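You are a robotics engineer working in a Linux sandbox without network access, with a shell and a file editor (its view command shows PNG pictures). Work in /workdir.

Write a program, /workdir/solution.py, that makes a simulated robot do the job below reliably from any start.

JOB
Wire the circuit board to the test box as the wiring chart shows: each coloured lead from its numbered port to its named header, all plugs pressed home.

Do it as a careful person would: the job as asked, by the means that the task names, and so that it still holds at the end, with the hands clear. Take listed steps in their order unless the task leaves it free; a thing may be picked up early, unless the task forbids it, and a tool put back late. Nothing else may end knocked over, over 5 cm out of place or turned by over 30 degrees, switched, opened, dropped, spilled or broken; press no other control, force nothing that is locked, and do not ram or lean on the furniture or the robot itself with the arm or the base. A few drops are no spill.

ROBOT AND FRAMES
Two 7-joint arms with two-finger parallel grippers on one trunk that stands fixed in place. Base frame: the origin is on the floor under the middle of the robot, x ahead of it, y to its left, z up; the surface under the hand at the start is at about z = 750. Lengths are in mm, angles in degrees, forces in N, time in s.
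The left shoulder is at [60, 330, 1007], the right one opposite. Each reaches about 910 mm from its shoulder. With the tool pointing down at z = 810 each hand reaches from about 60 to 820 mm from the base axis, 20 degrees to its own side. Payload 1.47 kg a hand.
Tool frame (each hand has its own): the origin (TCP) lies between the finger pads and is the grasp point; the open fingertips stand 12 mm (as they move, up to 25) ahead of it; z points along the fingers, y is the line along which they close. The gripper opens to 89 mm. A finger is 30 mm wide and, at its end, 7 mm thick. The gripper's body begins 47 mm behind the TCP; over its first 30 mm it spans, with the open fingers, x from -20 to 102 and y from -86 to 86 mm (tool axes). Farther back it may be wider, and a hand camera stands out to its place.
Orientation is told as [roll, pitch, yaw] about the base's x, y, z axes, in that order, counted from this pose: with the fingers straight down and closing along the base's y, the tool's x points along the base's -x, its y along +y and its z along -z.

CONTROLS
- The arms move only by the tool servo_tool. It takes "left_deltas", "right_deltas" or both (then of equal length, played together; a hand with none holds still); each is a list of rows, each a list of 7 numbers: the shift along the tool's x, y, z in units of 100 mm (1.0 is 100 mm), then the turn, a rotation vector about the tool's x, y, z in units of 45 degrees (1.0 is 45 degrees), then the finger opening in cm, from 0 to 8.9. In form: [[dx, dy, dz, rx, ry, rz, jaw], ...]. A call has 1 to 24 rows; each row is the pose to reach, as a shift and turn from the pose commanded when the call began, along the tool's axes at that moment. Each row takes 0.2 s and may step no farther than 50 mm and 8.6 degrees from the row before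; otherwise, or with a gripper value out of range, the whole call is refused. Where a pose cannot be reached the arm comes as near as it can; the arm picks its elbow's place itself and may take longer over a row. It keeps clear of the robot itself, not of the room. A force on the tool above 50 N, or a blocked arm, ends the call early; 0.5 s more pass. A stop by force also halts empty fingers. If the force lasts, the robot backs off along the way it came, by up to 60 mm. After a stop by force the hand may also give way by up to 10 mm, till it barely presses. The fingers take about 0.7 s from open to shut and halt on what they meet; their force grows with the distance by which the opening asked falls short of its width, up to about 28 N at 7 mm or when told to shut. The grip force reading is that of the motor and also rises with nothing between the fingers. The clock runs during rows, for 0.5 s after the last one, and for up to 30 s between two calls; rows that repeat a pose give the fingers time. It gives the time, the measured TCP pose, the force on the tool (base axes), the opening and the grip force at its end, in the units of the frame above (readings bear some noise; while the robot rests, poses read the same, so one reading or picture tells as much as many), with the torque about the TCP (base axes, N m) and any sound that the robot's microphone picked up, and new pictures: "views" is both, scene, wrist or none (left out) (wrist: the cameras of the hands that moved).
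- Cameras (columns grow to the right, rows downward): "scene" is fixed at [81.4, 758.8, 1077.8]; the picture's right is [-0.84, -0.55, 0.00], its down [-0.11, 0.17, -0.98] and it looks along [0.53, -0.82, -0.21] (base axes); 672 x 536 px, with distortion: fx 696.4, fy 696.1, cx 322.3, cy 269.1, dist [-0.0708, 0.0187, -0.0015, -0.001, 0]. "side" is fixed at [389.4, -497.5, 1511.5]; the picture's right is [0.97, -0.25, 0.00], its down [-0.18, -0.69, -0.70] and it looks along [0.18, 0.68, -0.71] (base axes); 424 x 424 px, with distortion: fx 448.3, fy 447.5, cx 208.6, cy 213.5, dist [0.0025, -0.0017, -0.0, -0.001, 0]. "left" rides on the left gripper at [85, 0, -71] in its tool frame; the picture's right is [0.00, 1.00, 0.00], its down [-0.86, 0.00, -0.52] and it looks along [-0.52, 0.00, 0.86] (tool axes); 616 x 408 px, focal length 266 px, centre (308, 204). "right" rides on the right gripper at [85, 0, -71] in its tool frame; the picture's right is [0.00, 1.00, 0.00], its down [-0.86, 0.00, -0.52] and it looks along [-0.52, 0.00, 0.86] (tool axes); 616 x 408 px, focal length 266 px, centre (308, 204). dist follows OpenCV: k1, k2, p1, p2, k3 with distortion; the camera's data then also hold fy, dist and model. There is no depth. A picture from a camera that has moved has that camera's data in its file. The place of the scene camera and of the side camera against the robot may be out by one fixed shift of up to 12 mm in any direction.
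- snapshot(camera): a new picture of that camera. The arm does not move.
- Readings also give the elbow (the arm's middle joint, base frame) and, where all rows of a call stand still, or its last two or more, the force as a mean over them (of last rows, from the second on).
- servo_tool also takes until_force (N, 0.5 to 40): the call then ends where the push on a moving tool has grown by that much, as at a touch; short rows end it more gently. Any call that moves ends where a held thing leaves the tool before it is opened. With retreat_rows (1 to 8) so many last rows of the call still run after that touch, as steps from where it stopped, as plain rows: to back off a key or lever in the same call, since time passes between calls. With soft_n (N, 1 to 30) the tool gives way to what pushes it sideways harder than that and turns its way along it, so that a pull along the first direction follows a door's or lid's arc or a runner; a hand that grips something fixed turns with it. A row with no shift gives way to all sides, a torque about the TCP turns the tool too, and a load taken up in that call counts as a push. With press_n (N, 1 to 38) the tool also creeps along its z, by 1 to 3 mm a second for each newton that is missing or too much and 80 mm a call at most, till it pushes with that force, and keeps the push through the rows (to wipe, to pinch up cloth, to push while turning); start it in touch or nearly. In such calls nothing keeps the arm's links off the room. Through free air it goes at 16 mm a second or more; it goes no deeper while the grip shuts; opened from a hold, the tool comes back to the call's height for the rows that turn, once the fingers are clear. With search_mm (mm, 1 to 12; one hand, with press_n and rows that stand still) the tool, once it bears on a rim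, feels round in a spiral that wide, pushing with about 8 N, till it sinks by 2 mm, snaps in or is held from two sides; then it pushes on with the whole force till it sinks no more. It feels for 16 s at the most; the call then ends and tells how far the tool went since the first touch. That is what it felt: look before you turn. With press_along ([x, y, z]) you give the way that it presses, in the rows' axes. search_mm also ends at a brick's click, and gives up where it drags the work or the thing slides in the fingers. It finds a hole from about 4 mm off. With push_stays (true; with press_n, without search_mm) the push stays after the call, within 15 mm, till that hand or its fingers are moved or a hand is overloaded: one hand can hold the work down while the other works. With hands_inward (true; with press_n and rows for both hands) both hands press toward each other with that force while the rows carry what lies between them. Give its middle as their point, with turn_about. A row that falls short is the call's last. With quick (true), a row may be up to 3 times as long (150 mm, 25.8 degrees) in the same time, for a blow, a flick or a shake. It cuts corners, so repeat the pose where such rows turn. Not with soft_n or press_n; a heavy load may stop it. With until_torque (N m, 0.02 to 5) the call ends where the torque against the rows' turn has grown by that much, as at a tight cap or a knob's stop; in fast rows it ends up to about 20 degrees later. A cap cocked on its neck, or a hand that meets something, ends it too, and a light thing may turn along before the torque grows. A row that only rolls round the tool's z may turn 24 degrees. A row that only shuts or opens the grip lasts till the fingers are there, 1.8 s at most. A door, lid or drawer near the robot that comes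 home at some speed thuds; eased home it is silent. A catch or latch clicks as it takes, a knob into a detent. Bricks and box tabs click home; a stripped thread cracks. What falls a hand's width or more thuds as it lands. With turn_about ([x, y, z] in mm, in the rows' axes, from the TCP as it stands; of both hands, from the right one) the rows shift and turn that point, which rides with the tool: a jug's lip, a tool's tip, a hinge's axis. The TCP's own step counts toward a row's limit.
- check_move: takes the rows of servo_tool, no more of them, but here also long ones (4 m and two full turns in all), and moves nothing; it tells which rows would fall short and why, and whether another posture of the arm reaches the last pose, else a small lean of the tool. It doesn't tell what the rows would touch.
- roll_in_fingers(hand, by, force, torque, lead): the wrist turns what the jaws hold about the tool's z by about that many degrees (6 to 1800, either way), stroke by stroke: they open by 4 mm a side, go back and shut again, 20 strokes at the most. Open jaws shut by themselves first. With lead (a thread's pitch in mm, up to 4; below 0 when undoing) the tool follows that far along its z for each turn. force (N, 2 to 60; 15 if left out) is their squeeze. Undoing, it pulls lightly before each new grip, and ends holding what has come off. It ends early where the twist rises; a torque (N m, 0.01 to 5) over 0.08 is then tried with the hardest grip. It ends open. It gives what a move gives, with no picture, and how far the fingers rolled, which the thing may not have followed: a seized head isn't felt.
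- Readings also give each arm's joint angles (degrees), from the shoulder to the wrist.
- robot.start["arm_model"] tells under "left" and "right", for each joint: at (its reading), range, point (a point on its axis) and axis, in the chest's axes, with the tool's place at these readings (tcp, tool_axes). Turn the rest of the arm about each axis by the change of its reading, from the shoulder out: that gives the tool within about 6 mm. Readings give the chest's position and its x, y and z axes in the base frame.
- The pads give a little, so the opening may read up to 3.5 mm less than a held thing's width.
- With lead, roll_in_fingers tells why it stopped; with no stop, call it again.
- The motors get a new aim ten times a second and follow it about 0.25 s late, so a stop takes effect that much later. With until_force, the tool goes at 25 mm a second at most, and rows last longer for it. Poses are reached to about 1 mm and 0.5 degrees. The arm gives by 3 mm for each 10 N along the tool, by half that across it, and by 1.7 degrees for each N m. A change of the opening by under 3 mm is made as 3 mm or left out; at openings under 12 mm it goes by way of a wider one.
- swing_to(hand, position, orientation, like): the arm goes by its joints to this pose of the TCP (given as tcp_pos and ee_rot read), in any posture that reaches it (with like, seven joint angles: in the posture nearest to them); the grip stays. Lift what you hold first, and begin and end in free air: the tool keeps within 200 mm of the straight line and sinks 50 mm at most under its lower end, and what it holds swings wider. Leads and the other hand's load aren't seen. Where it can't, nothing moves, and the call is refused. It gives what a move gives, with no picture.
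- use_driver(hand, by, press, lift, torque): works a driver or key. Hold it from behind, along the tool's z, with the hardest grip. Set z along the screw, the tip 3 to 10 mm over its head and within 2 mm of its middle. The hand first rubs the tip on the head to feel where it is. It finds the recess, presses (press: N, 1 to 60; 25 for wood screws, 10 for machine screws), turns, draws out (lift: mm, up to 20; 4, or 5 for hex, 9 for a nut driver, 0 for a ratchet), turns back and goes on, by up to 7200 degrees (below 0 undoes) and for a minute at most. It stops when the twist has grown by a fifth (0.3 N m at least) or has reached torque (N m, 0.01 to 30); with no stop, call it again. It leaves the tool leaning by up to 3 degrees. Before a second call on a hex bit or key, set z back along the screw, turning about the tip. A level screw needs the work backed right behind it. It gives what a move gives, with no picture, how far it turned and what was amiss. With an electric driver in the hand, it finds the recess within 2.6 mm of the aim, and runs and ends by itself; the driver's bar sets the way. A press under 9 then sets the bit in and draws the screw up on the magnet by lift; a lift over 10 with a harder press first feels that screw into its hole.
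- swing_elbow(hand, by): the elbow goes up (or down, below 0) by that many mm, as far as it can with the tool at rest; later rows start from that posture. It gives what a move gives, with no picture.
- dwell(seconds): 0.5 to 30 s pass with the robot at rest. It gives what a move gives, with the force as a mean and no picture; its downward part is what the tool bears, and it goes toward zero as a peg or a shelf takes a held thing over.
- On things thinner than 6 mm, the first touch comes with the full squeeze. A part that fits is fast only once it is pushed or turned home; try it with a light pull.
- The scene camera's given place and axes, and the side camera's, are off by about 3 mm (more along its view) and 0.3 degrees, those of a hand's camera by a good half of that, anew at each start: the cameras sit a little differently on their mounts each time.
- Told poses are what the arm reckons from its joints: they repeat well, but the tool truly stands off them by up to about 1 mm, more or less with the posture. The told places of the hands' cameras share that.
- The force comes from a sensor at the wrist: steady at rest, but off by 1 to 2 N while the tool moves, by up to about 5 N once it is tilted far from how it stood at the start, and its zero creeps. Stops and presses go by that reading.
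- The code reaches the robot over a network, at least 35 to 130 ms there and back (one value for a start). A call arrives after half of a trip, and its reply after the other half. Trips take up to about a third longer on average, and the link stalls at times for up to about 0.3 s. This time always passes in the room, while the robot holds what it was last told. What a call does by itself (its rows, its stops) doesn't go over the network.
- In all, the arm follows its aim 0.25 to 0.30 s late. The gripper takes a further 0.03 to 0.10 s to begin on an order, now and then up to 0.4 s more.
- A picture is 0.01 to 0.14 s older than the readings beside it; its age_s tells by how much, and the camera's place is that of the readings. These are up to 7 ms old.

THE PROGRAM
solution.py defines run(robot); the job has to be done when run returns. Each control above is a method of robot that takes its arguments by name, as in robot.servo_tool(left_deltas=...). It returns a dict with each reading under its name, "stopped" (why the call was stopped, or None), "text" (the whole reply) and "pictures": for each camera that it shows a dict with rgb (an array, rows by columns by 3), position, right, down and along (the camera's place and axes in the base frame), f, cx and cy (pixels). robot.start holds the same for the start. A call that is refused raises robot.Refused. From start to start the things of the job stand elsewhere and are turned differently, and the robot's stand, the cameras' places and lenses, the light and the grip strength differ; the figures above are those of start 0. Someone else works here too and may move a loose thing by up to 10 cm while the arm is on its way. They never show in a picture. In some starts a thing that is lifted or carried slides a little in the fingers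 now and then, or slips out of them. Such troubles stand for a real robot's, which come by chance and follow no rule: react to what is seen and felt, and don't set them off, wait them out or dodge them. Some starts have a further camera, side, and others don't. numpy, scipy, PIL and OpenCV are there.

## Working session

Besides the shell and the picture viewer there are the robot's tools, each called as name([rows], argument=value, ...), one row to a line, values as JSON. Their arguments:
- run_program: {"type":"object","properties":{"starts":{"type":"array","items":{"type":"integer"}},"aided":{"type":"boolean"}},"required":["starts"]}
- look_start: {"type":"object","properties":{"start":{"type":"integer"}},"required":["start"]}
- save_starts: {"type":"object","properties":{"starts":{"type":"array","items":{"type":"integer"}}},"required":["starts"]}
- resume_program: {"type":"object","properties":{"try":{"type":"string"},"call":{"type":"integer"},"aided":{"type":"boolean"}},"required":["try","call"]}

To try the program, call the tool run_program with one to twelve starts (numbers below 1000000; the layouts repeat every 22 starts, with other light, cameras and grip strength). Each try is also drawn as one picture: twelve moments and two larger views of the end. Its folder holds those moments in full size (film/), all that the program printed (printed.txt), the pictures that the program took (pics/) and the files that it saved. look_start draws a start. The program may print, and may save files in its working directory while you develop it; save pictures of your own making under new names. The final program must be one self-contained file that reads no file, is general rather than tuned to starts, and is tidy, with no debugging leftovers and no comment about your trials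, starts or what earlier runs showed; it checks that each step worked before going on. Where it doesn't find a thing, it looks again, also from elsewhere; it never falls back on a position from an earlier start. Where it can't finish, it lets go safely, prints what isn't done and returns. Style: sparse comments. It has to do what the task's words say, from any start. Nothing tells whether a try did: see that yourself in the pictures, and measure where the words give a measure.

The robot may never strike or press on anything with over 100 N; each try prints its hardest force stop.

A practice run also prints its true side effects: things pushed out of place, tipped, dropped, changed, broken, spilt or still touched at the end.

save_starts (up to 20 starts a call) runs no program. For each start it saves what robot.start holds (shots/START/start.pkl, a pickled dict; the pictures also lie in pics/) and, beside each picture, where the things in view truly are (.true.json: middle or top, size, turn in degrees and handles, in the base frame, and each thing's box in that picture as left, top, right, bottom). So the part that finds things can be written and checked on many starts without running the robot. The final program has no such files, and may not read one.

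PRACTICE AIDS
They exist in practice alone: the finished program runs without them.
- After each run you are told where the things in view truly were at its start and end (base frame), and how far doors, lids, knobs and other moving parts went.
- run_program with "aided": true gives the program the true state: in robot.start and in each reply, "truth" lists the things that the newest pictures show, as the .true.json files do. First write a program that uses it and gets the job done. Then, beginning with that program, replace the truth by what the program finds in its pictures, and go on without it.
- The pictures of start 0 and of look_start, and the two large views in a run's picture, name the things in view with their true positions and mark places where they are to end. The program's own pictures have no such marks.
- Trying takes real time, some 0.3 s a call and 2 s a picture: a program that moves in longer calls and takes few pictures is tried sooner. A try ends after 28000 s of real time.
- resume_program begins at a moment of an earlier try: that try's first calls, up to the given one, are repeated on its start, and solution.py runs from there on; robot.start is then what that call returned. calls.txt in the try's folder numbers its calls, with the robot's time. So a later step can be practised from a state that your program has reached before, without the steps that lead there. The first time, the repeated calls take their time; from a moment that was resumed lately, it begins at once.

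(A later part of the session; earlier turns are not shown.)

View /workdir/v/a.png

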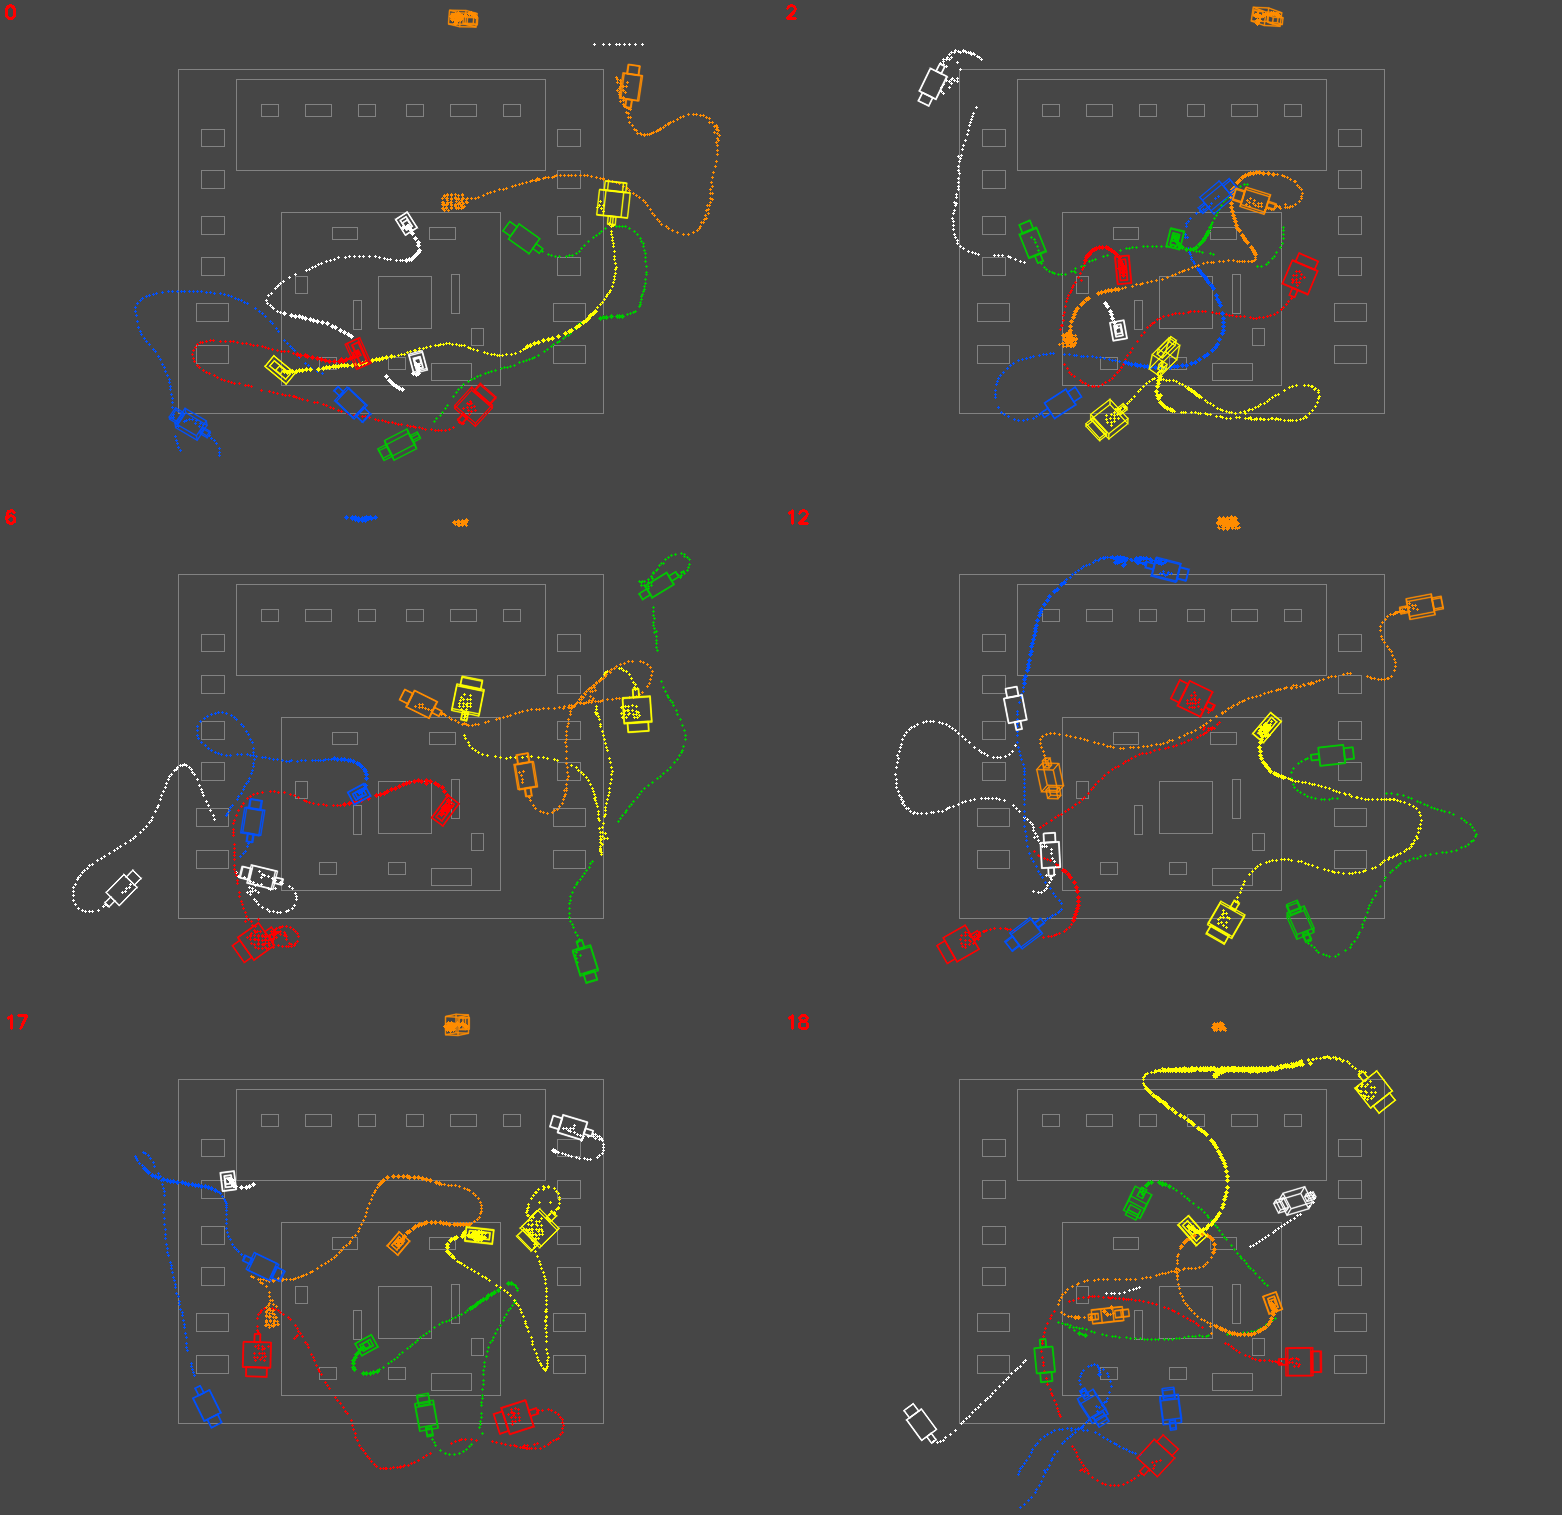

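```bash
cd /workdir; ls; ls src runs | head -80; wc -l src/*.py *.py; df -h /workdir | tail -1
```

```text
ba.pkl
build.py
dev.py
lib.py
mont.py
old
pics
runs
shots
solution.py
spy.py
src
start0
t1.py
t2.py
t3.py
t4.py
t5.py
t6.py
v
x1.py
runs:
003_start0
004_start0
004_start11
004_start6
004_start9
005_start6
006_start6
007_start12
007_start7
008_start0
008_start1
008_start10
008_start2
008_start3
008_start4
008_start5
008_start6
008_start8
008_start9
009_start11
009_start13
009_start14
009_start15
009_start16
009_start17
009_start18
009_start19
009_start20
009_start21

src:
a_core.py
b_calib.py
c_rig.py
d_colour.py
e_scene.py
  153 src/a_core.py
  206 src/b_calib.py
  131 src/c_rig.py
  109 src/d_colour.py
  472 src/e_scene.py
    8 build.py
   19 dev.py
   86 lib.py
   11 mont.py
  573 solution.py
   44 spy.py
    8 t1.py
   30 t2.py
    6 t3.py
   23 t4.py
   22 t5.py
    5 t6.py
   33 x1.py
 1939 total
/dev/vda        252G  1.9G   80G   3% /
```

```bash
cd /workdir; cat src/a_core.py src/b_calib.py
```

```text
"""Wire the board to the test box: find each loose plug, pick it, hand it over if it lies flat, press it home."""
import functools
import itertools
import math
import time
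from dataclasses import dataclass

import cv2
import numpy as np
from scipy import ndimage
from scipy.sparse import csgraph, csr_matrix
from scipy.spatial import cKDTree
from scipy.spatial.transform import Rotation

cv2.setNumThreads(1)

HANDS = ('left', 'right')
OTHER = {'left': 'right', 'right': 'left'}
SIDE = {'left': 1, 'right': -1}
EX, EY, UP = np.eye(3)
DOWN_POSE = np.diag([-1.0, 1.0, -1.0])
CAM_POS = np.array([85.0, 0.0, -71.0])
CAM_AXES = np.array([[0, -0.8562, -0.5167], [1, 0, 0], [0, -0.5167, 0.8562]])
TABLE_Z = 750.0

# The wiring chart: port 1 to 6, in this order.
CHART = (('blue', 'FAN'), ('red', 'POWER'), ('green', 'USB'),
         ('white', 'SERIAL'), ('yellow', 'CPU'), ('orange', 'PANEL'))
COLOURS = tuple(colour for colour, _ in CHART)
WHITE = COLOURS.index('white')
WIDTH = (16.0, 24.0, 16.0, 16.0, 24.0, 16.0)

# A plug's own axes: x through its thickness, y along its width, z towards the nose; origin mid-body.
THICK, BODY, NOSE, RELIEF, CORD = 12.0, 11.0, 8.0, 7.0, 1.6

# The fixture's own frame: origin on the table under the board's middle, x towards the test box.
HEADERS = {'FAN': (12, 78, 0), 'POWER': (57, -45, 1), 'USB': (-56, -5, 1),
           'SERIAL': (-56, 55, 1), 'CPU': (57, 40, 1), 'PANEL': (-33, -75, 0)}
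TABLE_EDGE, CHART_FOOT, CHART_LEAN = -142.0, 226.0, 0.45


@dataclass(eq=False)
class Socket:
    name: str
    colour: int
    mouth: np.ndarray
    wide: np.ndarray
    is_port: bool

    def box(self):
        half = np.where(self.wide[:2] > 0, WIDTH[self.colour] / 2 - 0.7, 5.3)
        return [*(self.mouth[:2] - half), self.mouth[2] - 11, *(self.mouth[:2] + half), self.mouth[2]]


PORTS = [Socket(f'port {c + 1}', c, np.array([164.0, 105 - 42 * c, 56]), EY, True) for c in range(6)]
PINS = [Socket(name, c, np.array([*HEADERS[name][:2], 26.6]), np.eye(3)[HEADERS[name][2]], False)
        for c, (_, name) in enumerate(CHART)]
SOCKETS = PORTS + PINS


def fixture_parts():
    parts = [('plate', [-100, -185, 0, 200, 185, 8]), ('board', [-75, -95, 14, 75, 95, 15.6]),
             ('box', [111.5, -134, 8, 190.5, 134, 45.5]), ('sink', [-26, -35, 15.6, 20, 11, 33]),
             ('label', [-71, -70, 15.6, -56, -35, 15.7])]
    parts += [('port' if s.is_port else 'header', s.box()) for s in SOCKETS]
    for x, y in itertools.product((-48, -12, 28, 64, 104, 140), (155, -155)):
        half = 13.8 if x < 0 else 9.8
        parts.append(('holder', [x - 7.8, y - half, 8, x + 7.8, y + half, 21]))
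    parts += [('can', [-26.3, 25.7, 15.6, -1.7, 32.3, 27]), ('can', [-12.3, -59.3, 15.6, 21.3, -52.7, 27])]
    return [kind for kind, _ in parts], np.array([box for _, box in parts], float).reshape(-1, 2, 3)


PART_KINDS, PART_BOXES = fixture_parts()
CORNERS = np.array(list(itertools.product((0, 1), repeat=3)))


def unit(v):
    v = np.asarray(v, float)
    return v / (np.linalg.norm(v, axis=-1, keepdims=True) + 1e-12)


def norm(v):
    return np.linalg.norm(v, axis=-1)


def spin(rotvec):
    return Rotation.from_rotvec(rotvec).as_matrix()


def turn(axis, degrees):
    return spin(unit(axis) * math.radians(degrees))


def rotvec(R):
    return Rotation.from_matrix(R).as_rotvec()


def between(a, b):
    return np.degrees(np.arccos(np.clip((unit(a) * unit(b)).sum(-1), -1, 1)))


def swing(a, b):
    """The least rotation that takes direction a to direction b."""
    return spin(unit(np.cross(a, b)) * np.radians(between(a, b))[..., None])


def frame(y, z):
    z = unit(z)
    x = unit(np.cross(y, z))
    return np.stack(np.broadcast_arrays(x, np.cross(z, x), z), -1)


def skew(v):
    return np.cross(np.eye(3), np.asarray(v, float)[..., None, :])


def corners(box):
    return np.take_along_axis(np.asarray(box, float), CORNERS, 0)


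def tool_pose(yaw, pitch=0.0):
    return turn(UP, yaw) @ turn(EY, pitch) @ DOWN_POSE


def fingertip(opening):
    return math.sqrt(55 ** 2 - (opening / 2 - 8.935) ** 2) - 30.04


def gripper_boxes(opening):
    """Pads, backings, knuckles and links of both fingers, then body, cable box, camera, bracket and wrist."""
    tip, w = fingertip(opening), opening / 2
    finger = [(15, w, w + 7, tip - 38, tip), (8, w + 7, w + 13, tip - 45, tip - 10),
              (12, w + 1, w + 22, tip - 58, tip - 38), (12, 12, max(58, w + 42), -62, tip - 58)]
    boxes = [[-x, min(s * y0, s * y1), z0, x, max(s * y0, s * y1), z1]
             for x, y0, y1, z0, z1 in finger for s in (1, -1)]
    boxes += [[-30, -50, -150, 30, 50, -47], [-55, -17, -125, -30, 17, -80], [70, -16, -100, 106, 16, -60],
              [30, -8, -125, 75, 8, -85], [-45, -45, -260, 45, 45, -150]]
    return np.array(boxes, float).reshape(-1, 2, 3)


def box_distance(points, boxes):
    """Signed distance from each point to each box (last axis)."""
    gap = np.abs(points[..., None, :] - boxes.mean(1)) - (boxes[:, 1] - boxes[:, 0]) / 2
    return norm(np.maximum(gap, 0)) + np.minimum(gap.max(-1), 0)


def sample(image, uv):
    shape = uv.shape[:-1]
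    flat = uv.reshape(-1, 2).astype(np.float32)
    count = len(flat)
    flat = np.concatenate([flat, np.zeros((1024 - count % 1024, 2), np.float32)]).reshape(-1, 1024, 2)
    out = cv2.remap(image, flat, None, cv2.INTER_LINEAR, borderMode=cv2.BORDER_REPLICATE)
    return out.reshape(-1, *image.shape[2:])[:count].reshape(*shape, *image.shape[2:])
class View:
    """A hand camera's picture; pos and axes are in the fixture's frame once it is registered."""

    def __init__(self, picture, hand, reading):
        self.hand = hand
        self.rgb = np.asarray(picture['rgb'])
        self.f = float(picture['f'])
        self.centre = np.array([picture['cx'], picture['cy']]) - 0.5
        self.told_pos = np.array(picture['position'], float)
        self.told_axes = spin(rotvec(np.stack([picture[k] for k in ('right', 'down', 'along')], 1)))
        self.pos, self.axes = self.told_pos, self.told_axes
        self.reading = {k: v for k, v in reading.items() if k.startswith(HANDS)}
        self.grippers, self.limbs = {}, []
        self.labels, self.evidence = None, {}

    def project(self, points):
        local = (points - self.pos) @ self.axes
        return local[..., :2] / np.maximum(local[..., 2:], 1.0) * self.f + self.centre

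    def depth_of(self, points):
        return (points - self.pos) @ self.axes[:, 2]

    def robot_mask(self):
        mask = np.zeros(self.rgb.shape[:2], np.uint8)
        solids = [corners(box + [[-1.5], [1.5]]) @ R.T + p
                  for hand, (p, R, opening) in self.grippers.items()
                  for box in gripper_boxes(opening)[:9 if hand == self.hand else None]]
        for solid in solids + self.limbs:
            depth = self.depth_of(solid) - 12
            i, j = np.nonzero((depth[:, None] > 0) & (depth < 0))
            cuts = solid[i] + (solid[j] - solid[i]) * (depth[i] / (depth[i] - depth[j]))[:, None]
            ahead = np.concatenate([solid[depth > 0], cuts])
            if len(ahead) > 2:
                cv2.fillConvexPoly(mask, cv2.convexHull(self.project(ahead).round().astype(np.int32)), 1)
        return mask


def edge_samples():
    """Points on the edges of the fixture's dark and bright parts, each with its two faces' normals."""
    rows = []
    for kind, box in zip(PART_KINDS, PART_BOXES):
        if kind not in ('board', 'port', 'holder', 'header'):
            continue
        middle, half = box.mean(0), (box[1] - box[0]) / 2
        for axis, s1, s2 in itertools.product(range(3), (1, -1), (1, -1)):
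            along, n1, n2 = np.roll(np.eye(3), -axis, 0) * [[1], [s1], [s2]]
            if kind == 'header' and (n1 + n2)[2] <= 0:
                continue
            count = max(2, int(half[axis] / (4 if kind == 'board' else 2)))
            for t in np.linspace(-1, 1, count + 2)[1:-1]:
                rows.append([middle + half * (along * t + n1 + n2), along, n1, n2,
                             [1 if kind == 'header' else -1] * 3])
    return np.array(rows).transpose(1, 0, 2)


FIXTURE_EDGES = edge_samples()


def outline(view, points, along, n1, n2):
    """Which edge points lie on their part's outline, their pixels, and the outward normals there."""
    to_camera = view.pos - points
    seen = ((to_camera * n1).sum(-1) > 0) != ((to_camera * n2).sum(-1) > 0)
    uv = view.project(points)
    normal = unit((view.project(points + along * 0.2) - uv)[..., ::-1] * [1, -1])
    normal *= np.sign(((view.project(points + (n1 + n2) * 0.2) - uv) * normal).sum(-1, keepdims=True))
    return seen & (view.depth_of(points) > 20), uv, normal


def pixel_gradient(view, points, normal):
    """How far a pixel moves along the normal when its point moves (per mm, in the fixture's axes)."""
    local = (points - view.pos) @ view.axes
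    slope = -(normal * local[..., :2]).sum(-1, keepdims=True) / local[..., 2:]
    return (np.concatenate([normal, slope], -1) * view.f / local[..., 2:]) @ view.axes.T


def fixture_guesses(views):
    """Match the dark board and the white box from above; gives likely (x, y, yaw) in the base frame."""
    cell = 4.0
    xs, ys = np.arange(0, 1050, cell), np.arange(-800, 800, cell)
    layers = []
    for z in (15.0, 45.0):
        grid = np.stack(np.broadcast_arrays(xs[:, None], ys, TABLE_Z + z), -1)
        total, weight = np.zeros((2, *grid.shape[:2]), np.float32)
        for view in views:
            grey = cv2.GaussianBlur(view.rgb.min(2).astype(np.float32), (0, 0), 1)
            free = np.pad(1.0 - view.robot_mask()[1:-1, 1:-1], 1).astype(np.float32)
            uv = view.project(grid)
            ok = sample(free, uv) * (view.depth_of(grid) > 50)
            total += ok * np.clip(sample(grey, uv) / np.median(grey[free > 0]) - 1, -0.5, 0.3)
            weight += ok
        layers.append(total / np.maximum(weight, 1))
    reach = np.arange(-54, 55) * cell
    guesses = []
    for yaw in np.radians(np.arange(-90, 91, 3)):
        x = reach[:, None] * math.cos(yaw) + reach * math.sin(yaw)
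        y = reach * math.cos(yaw) - reach[:, None] * math.sin(yaw)
        score = 1
        for layer, box, sign in zip(layers, PART_BOXES[1:3], (-1, 1)):
            inset = np.minimum.reduce([x - box[0, 0], box[1, 0] - x, y - box[0, 1], box[1, 1] - y])
            inner, ring = (inset > 0) & (inset < 20), (inset <= 0) & (inset > -16)
            kernel = sign * (inner / inner.sum() - ring / ring.sum())
            score = score * np.maximum(cv2.filter2D(layer, -1, kernel.astype(np.float32)), 0)
        i, j = np.unravel_index(score.argmax(), score.shape)
        guesses.append((-score[i, j], xs[i], ys[j], yaw))
    return [guess[1:] for guess in sorted(guesses)[:10]]


def calibrate(views):
    """The calibration that fits these pictures best, or None where they don't show the fixture."""
    for view in views:
        Calibration().place(view)
    best, best_share = None, 0.55
    for guess in fixture_guesses(views):
        trial = Calibration()
        trial.state[12:] = guess[0], guess[1], TABLE_Z, guess[2]
        shares = sorted(trial.register(view, (8, 6, 4, 3, 2, 1.5)) for view in views)
        share = np.mean(shares[-2:])
        if share > best_share:
            best, best_share = trial, share
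    return best


class Calibration:
    """Kalman filter over the fixture's place and both hand cameras' mounts, fed by the fixture's edges."""
    ARM_NOISE = np.array([0.5] * 3 + [0.002] * 3) ** 2

    def __init__(self):
        self.state = np.zeros(16)
        self.cov = np.diag(np.array(([2, 2, 3] + [0.004] * 3) * 2 + [8, 8, 0.3, 0.04]) ** 2)

    def axes(self):
        return spin(UP * self.state[15])

    def to_fixture(self, p, R=np.eye(3)):
        F = self.axes()
        return (p - self.state[12:15]) @ F, F.T @ R

    def to_base(self, p, R=np.eye(3)):
        F = self.axes()
        return p @ F.T + self.state[12:15], F @ R

    def mount(self, hand):
        return self.state[6 * HANDS.index(hand):][:6]

    def place(self, view):
        mount = self.mount(view.hand)
        view.pos, view.axes = self.to_fixture(view.told_pos + view.told_axes @ mount[:3],
                                              view.told_axes @ spin(mount[3:]))
        for hand in HANDS:
            view.grippers[hand] = (*self.to_fixture(*told_pose(view.reading, hand)),
                                   view.reading[hand + '_gripper_width'])
        p, R, _ = view.grippers[OTHER[view.hand]]
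        elbow = self.to_fixture(np.array(view.reading[OTHER[view.hand] + '_elbow']))[0]
        cube = (CORNERS - 0.5) * 110
        view.limbs = [np.concatenate([cube + p - R[:, 2] * 250, cube + elbow])]

    def register(self, view, ranges=(3, 2, 1.5)):
        """Set the view's pose from the edges that it shows; gives the share of edges that fit."""
        self.place(view)
        pos, axes = view.pos, view.axes
        A = np.zeros((6, 16))
        first = 6 * HANDS.index(view.hand)
        A[:3, first:first + 3] = A[3:, first + 3:first + 6] = axes
        A[:3, 12:15] = -self.axes().T
        A[:, 15] = -np.r_[np.cross(UP, pos), UP]
        prior = A @ self.cov @ A.T + np.diag(self.ARM_NOISE)
        stiff = np.linalg.inv(prior)
        rgb = view.rgb.astype(np.float32)
        grey = rgb.mean(2)
        bad = ((rgb.max(2) - rgb.min(2) > 70) | (view.robot_mask() > 0)).astype(np.uint8)
        bad[[0, -1]] = bad[:, [0, -1]] = 1
        bad = cv2.dilate(bad, np.ones((5, 5), np.uint8))
        delta, share, info = np.zeros(6), 0.0, stiff
        for reach in ranges:
            seen, uv, normal = outline(view, *FIXTURE_EDGES[:4])
            seen &= sample(bad, uv) == 0
            if seen.sum() < 12:
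                self.place(view)
                return 0.0
            points, sign, uv, normal = FIXTURE_EDGES[0][seen], FIXTURE_EDGES[4][seen, :1], uv[seen], normal[seen]
            steps = np.arange(-reach - 0.75, reach + 0.76, 0.25)
            profile = sample(grey, uv[:, None] + normal[:, None] * steps[:, None]) * sign
            slope = profile[:, :-6] - profile[:, 6:]
            peak = slope.argmax(1)
            ok = (slope.max(1) > 15) & (peak > 0) & (peak < slope.shape[1] - 1)
            gradient = pixel_gradient(view, points, normal)[ok]
            J = -np.concatenate([gradient, np.cross(points[ok] - view.pos, gradient)], 1)
            miss = steps[peak[ok] + 3] + J @ delta
            for _ in range(4):
                weight = 1 / (1 + ((miss - J @ delta) / (reach / 3.5)) ** 2) / 0.9 ** 2
                info = J.T @ (J * weight[:, None]) + stiff
                delta = np.linalg.solve(info, J.T @ (weight * miss))
            view.pos, view.axes = pos + delta[:3], spin(delta[3:]) @ axes
            share = (np.abs(miss - J @ delta) < 0.7).sum() / seen.sum()
        if share < 0.3:
            self.place(view)
            return share
        gain = self.cov @ A.T @ stiff
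        self.state += gain @ delta
        self.cov -= gain @ (prior - np.linalg.inv(info)) @ gain.T
        return share


def told_pose(reading, hand):
    R = Rotation.from_euler('xyz', reading[hand + '_ee_rot'], degrees=True).as_matrix() @ DOWN_POSE
    return np.array(reading[hand + '_tcp_pos'], float), R
```

```bash
cd /workdir; cat src/c_rig.py src/d_colour.py
```

```text
class Arm:
    """Batched kinematics of one arm in the base frame."""

    def __init__(self, model, chest):
        self.at = np.radians(model['at'])
        self.low, self.high = np.radians(model['range']).T
        self.points = np.array(model['point']) + chest
        self.joints = unit(model['axis'])
        self.tcp = np.array(model['tcp']) + chest
        self.tool = spin(rotvec(np.array(model['tool_axes']).T))
        self.cross = skew(self.joints)

    def forward(self, q):
        R, shift = np.tile(np.eye(3), (len(q), 1, 1)), np.zeros((len(q), 3))
        points, axes = np.empty((2, len(q), 7, 3))
        for j, K in enumerate(self.cross):
            points[:, j], axes[:, j] = R @ self.points[j] + shift, R @ self.joints[j]
            d = (q[:, j] - self.at[j])[:, None, None]
            R = R @ (np.eye(3) + np.sin(d) * K + (1 - np.cos(d)) * (K @ K))
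            shift = points[:, j] - R @ self.points[j]
        return R @ self.tcp + shift, R @ self.tool, points, axes

    def solve(self, q, p, R, rounds=14):
        """Joint angles near q for these poses, the last joint left unbounded, and how far they miss (mm)."""
        p, R = np.reshape(p, (-1, 3)), np.reshape(R, (-1, 3, 3))
        q = np.broadcast_to(q, (len(p), 7)).copy()
        for _ in range(rounds):
            tcp, tool, points, axes = self.forward(q)
            error = np.concatenate([(p - tcp) / 300, rotvec(R @ tool.transpose(0, 2, 1))], 1)
            J = np.concatenate([np.cross(axes, tcp[:, None] - points) / 300, axes], 2)
            step = (J @ np.linalg.solve(J.transpose(0, 2, 1) @ J + 2e-3 * np.eye(6), error[..., None]))[..., 0]
            q += step / np.maximum(1, np.abs(step).max(1, keepdims=True) / 0.5)
            q[:, :6] = np.clip(q[:, :6], self.low[:6], self.high[:6])
        return q, norm(error) * 300


def wrap(angle):
    return (angle + np.pi) % (2 * np.pi) - np.pi


class Rig:
    """The robot, spoken to in the fixture's frame."""

    def __init__(self, robot):
        self.robot = robot
        self.reading = robot.start
        chest = np.array(robot.start['chest position'])
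        self.arms = {hand: Arm(robot.start['arm_model'][hand], chest) for hand in HANDS}
        self.jaw = {hand: self.opening(hand) for hand in HANDS}
        self.calibration = Calibration()

    def pose(self, hand):
        return self.calibration.to_fixture(*told_pose(self.reading, hand))

    def opening(self, hand):
        return self.reading[hand + '_gripper_width']

    def force(self, hand):
        return np.array(self.reading[hand + '_ft_force']) @ self.calibration.axes()

    def angles(self, hand):
        return np.radians(self.reading[hand + '_joint angles'])

    def reach_cost(self, hand, p, R):
        """Zero for comfortable poses, infinite for those out of reach."""
        arm = self.arms[hand]
        p, R = self.calibration.to_base(np.reshape(p, (-1, 3)), np.reshape(R, (-1, 3, 3)))
        seed = np.tile(arm.at, (len(p), 1))
        twist = (swing(R[:, :, 2], arm.tool[:, 2]) @ R)[:, :, 0] @ arm.tool
        seed[:, 6] += np.arctan2(twist[:, 1], twist[:, 0]) * np.sign(arm.joints[6] @ arm.tool[:, 2])
        q, miss = arm.solve(seed, p, R)
        q[:, 6] = wrap(q[:, 6])
        room = np.degrees(np.minimum(q - arm.low, arm.high - q))
        stretch = norm(arm.forward(q)[2][:, 5] - arm.points[0])
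        cost = np.maximum(0, 1 - room.min(1) / 35) * 4 + np.maximum(0, stretch - 600) / 10
        return np.where((miss < 1) & (room.min(1) > 12) & (stretch < 640), cost, np.inf)

    def route(self, hand, stops, step=45.0, degrees=8.0):
        """Rows through the stops, rolling the way that the last joint allows."""
        p0, R0 = self.pose(hand)
        arm, q, path = self.arms[hand], self.angles(hand), []
        for p1, R1 in stops:
            lean = rotvec(swing(R0[:, 2], R1[:, 2]))
            short = rotvec((spin(lean) @ R0).T @ R1)[2]
            for roll in (short, short - math.copysign(2 * np.pi, short)):
                count = math.ceil(max(norm(p1 - p0) / step, np.degrees(np.hypot(norm(lean), roll)) / degrees, 1))
                leg = [(p0 + (p1 - p0) * t, spin(lean * t) @ R0 @ spin(UP * roll * t))
                       for t in np.linspace(0, 1, count + 1)[1:]]
                end = q
                for pose in leg[::-4][::-1]:
                    end = arm.solve(end, *self.calibration.to_base(*pose), rounds=4)[0][0]
                if abs(end[6]) < np.pi + 0.1:
                    break
            path += leg
            p0, R0, q = p1, R1, end
        return path

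    def rows(self, hand, path):
        p0, R0 = self.pose(hand)
        return [[*map(float, np.r_[(p - p0) @ R0 / 100, np.degrees(rotvec(R0.T @ R)) / 45]),
                 float(min(self.jaw[hand], 89) / 10)] for p, R in path]

    def play(self, paths, hold=0, look=False, **options):
        """Run the hands' paths together; gives why the arms stopped early, or None."""
        count = max(map(len, paths.values())) + hold
        paths = {hand: path + path[-1:] * (count - len(path)) for hand, path in paths.items()}
        for first in range(0, count, 24):
            deltas = {hand + '_deltas': self.rows(hand, path[first:first + 24]) for hand, path in paths.items()}
            if look and first + 24 >= count:
                options['views'] = 'wrist'
            self.reading = self.robot.servo_tool(**deltas, **options)
            if self.reading['stopped']:
                return self.reading['stopped']
            if first + 24 < count and any(norm(self.pose(hand)[0] - path[first + 23][0]) > 4
                                          for hand, path in paths.items()):
                return 'fell short'
        return None

    def move(self, hand, *stops, jaw=None, step=45.0, degrees=8.0, **options):
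        if jaw is not None:
            self.jaw[hand] = jaw
        return self.play({hand: self.route(hand, stops or [self.pose(hand)], step, degrees)}, **options)

    def view(self, hand):
        if hand not in self.reading['pictures']:
            return View(self.robot.snapshot(camera=hand)['pictures'][hand], hand, self.reading)
        return View(self.reading['pictures'][hand], hand, self.reading)


def camera_at(position, R):
    return np.array(position, float) - R @ CAM_POS, R
GROUNDS = ('none', 'table', 'chart', *dict.fromkeys(PART_KINDS))
NOTHING, UNSURE, HIDDEN = 6, 7, 8


def render_fixture(view):
    """Per pixel: the depth of the bare fixture, and which of GROUNDS is there."""
    rows, cols = view.rgb.shape[:2]
    u, v = np.meshgrid((np.arange(cols) - view.centre[0]) / view.f, (np.arange(rows) - view.centre[1]) / view.f)
    rays = (np.stack([u, v, np.ones_like(u)], -1) @ view.axes.T + 1e-9).astype(np.float32)
    depth = np.where(rays[..., 2] < 0, -view.pos[2] / rays[..., 2], 1e4).astype(np.float32)
    x, y = (view.pos[k] + rays[..., k] * depth for k in (0, 1))
    ground = ((x > TABLE_EDGE + 2) & (x < 300) & (y > -380) & (y < 420)).astype(np.uint8)
    depth[ground == 0] = 1e4
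    face = np.array([1, 0, -CHART_LEAN])
    reach = (CHART_FOOT - view.pos @ face) / (rays @ face)
    hit = (reach > 0) & (reach < depth) & (np.abs(view.pos[1] + rays[..., 1] * reach) < 250)
    ground[hit] = GROUNDS.index('chart')
    for kind, box in zip(PART_KINDS, PART_BOXES):
        uv = view.project(corners(box))
        (u0, v0), (u1, v1) = np.clip([uv.min(0), uv.max(0) + 2], 0, [cols, rows]).astype(int)
        slabs = ((box - view.pos)[:, None, None] / rays[v0:v1, u0:u1]).astype(np.float32)
        near, far = slabs.min(0).max(-1), slabs.max(0).min(-1)
        hit = (near < far) & (near > 0) & (near < depth[v0:v1, u0:u1])
        depth[v0:v1, u0:u1][hit] = near[hit]
        ground[v0:v1, u0:u1][hit] = GROUNDS.index(kind)
    return depth, ground


def balance(view):
    """Brightness relative to the bench, and chroma (red against green, yellow against blue) relative to its grey."""
    rgb = view.rgb.astype(np.float32) + 4
    bench = rgb[np.isin(view.ground, (GROUNDS.index('table'), GROUNDS.index('plate'))) & ~view.hidden][::7]
    bench = bench if len(bench) > 200 else rgb[~view.hidden][::7]
    tint = bench / bench.mean(1, keepdims=True)
    grey = np.median(tint, 0)
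    for limit in (0.06, 0.03):
        off = norm(tint - grey)
        grey = np.median(tint[off <= max(limit, np.percentile(off, 20))], 0)
    rgb /= grey * np.median(bench.mean(1))
    light = rgb @ np.float32([0.3, 0.59, 0.11])
    soft = cv2.GaussianBlur(rgb, (0, 0), 0.6)
    chroma = soft @ np.float32([[0.87, 0.5], [-0.87, 0.5], [0, -1]])
    return light, chroma / (cv2.GaussianBlur(light, (0, 0), 1.2)[..., None] + 0.25)


HUES = np.radians([-110, 32, 164, 58, 77, 56])
VIVID = np.array([0.6, 0.76, 0.42, 0.045, 0.6, 0.64])


def grow(mask, pixels):
    disc = cv2.getStructuringElement(cv2.MORPH_ELLIPSE, (2 * pixels + 1,) * 2)
    return cv2.dilate(mask.astype(np.uint8), disc) > 0


def classify(view):
    """Give each pixel a lead's colour, NOTHING, UNSURE or HIDDEN, and the share of it that this colour covers."""
    if view.labels is not None:
        return
    view.depth, view.ground = render_fixture(view)
    view.hidden = view.robot_mask() > 0
    view.light, chroma = balance(view)
    on = {kind: view.ground == k for k, kind in enumerate(GROUNDS)}
    strength = norm(chroma)
    hue = np.arctan2(chroma[..., 1], chroma[..., 0])
    off = np.abs(wrap(hue[..., None] - HUES.astype(np.float32)))
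    off[..., WHITE] = np.inf
    nearest = off.argmin(-1)
    cover = strength / VIVID[nearest]
    dark_blue = (nearest == 0) & (on['board'] | on['none'] | on['chart'])
    cover[dark_blue] = cover[dark_blue] * 1.15 - 0.15
    coloured = (cover > 0.27) & (view.light > 0.2)
    labels = np.where(coloured, np.where(off.min(-1) < 0.4, nearest, UNSURE), NOTHING).astype(np.uint8)

    warmth = chroma @ np.float32([math.cos(HUES[WHITE]), math.sin(HUES[WHITE])])
    plain = (on['table'] | on['plate']) & (strength < 0.02) & ~view.hidden
    blur = [cv2.GaussianBlur(cv2.resize(x.astype(np.float32), None, fx=0.25, fy=0.25, interpolation=cv2.INTER_AREA),
                             (0, 0), 2) for x in (view.light * plain, plain)]
    around = cv2.resize((blur[0] + 0.01) / (blur[1] + 0.01), view.light.shape[::-1])
    brighter = view.light / around - 1
    white = np.where(on['table'] | on['plate'],
                     np.minimum(warmth / VIVID[WHITE] + np.clip(brighter, 0, 0.4) * 1.6, (brighter + 0.4) * 4),
                     np.minimum(warmth / VIVID[WHITE] + 0.15, (view.light - 0.55) * 2.5))
    burnt = view.rgb.max(2) > 247
    white[burnt] = np.maximum(white[burnt], np.where(on['board'][burnt], 0.5, 0.9))
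    halo = grow(coloured, 2) | grow(strength > 0.3, 3)
    pale = grow(on['box'] | on['header'] | on['chart'] | on['can'] | on['label'], 2) | on['none']
    pale &= ~cv2.erode((on['port'] | on['holder']).astype(np.uint8), np.ones((3, 3))).astype(bool)
    is_white = ~coloured & (white > 0.42)
    labels[is_white] = np.where((pale | halo)[is_white], UNSURE, WHITE)
    cover = np.where(coloured, cover, white)
    labels[view.hidden] = HIDDEN
    labels[[0, -1]] = labels[:, [0, -1]] = HIDDEN
    view.labels, view.cover = labels, np.clip(cover, 0, 1).astype(np.float16)
    view.pale = (pale & (view.light > 0.6)) | (halo & ~coloured & (view.light > 0.8))
    view.bare = ~coloured


def evidence(view, colour):
    """Per pixel +1 where this colour shows, -1 where it doesn't, 0 where it may be hidden."""
    own = view.labels == colour
    value = np.where(own, np.clip(view.cover * 3.0 - 1.5, -1, 1), -0.15).astype(np.float32)
    if colour == WHITE:
        value[view.labels == NOTHING] = -1
        value[view.pale & ~own] = 0
    else:
        value[view.bare] = -1
        value[view.labels == WHITE] = -0.5
    value[view.labels == HIDDEN] = 0
    return value
```

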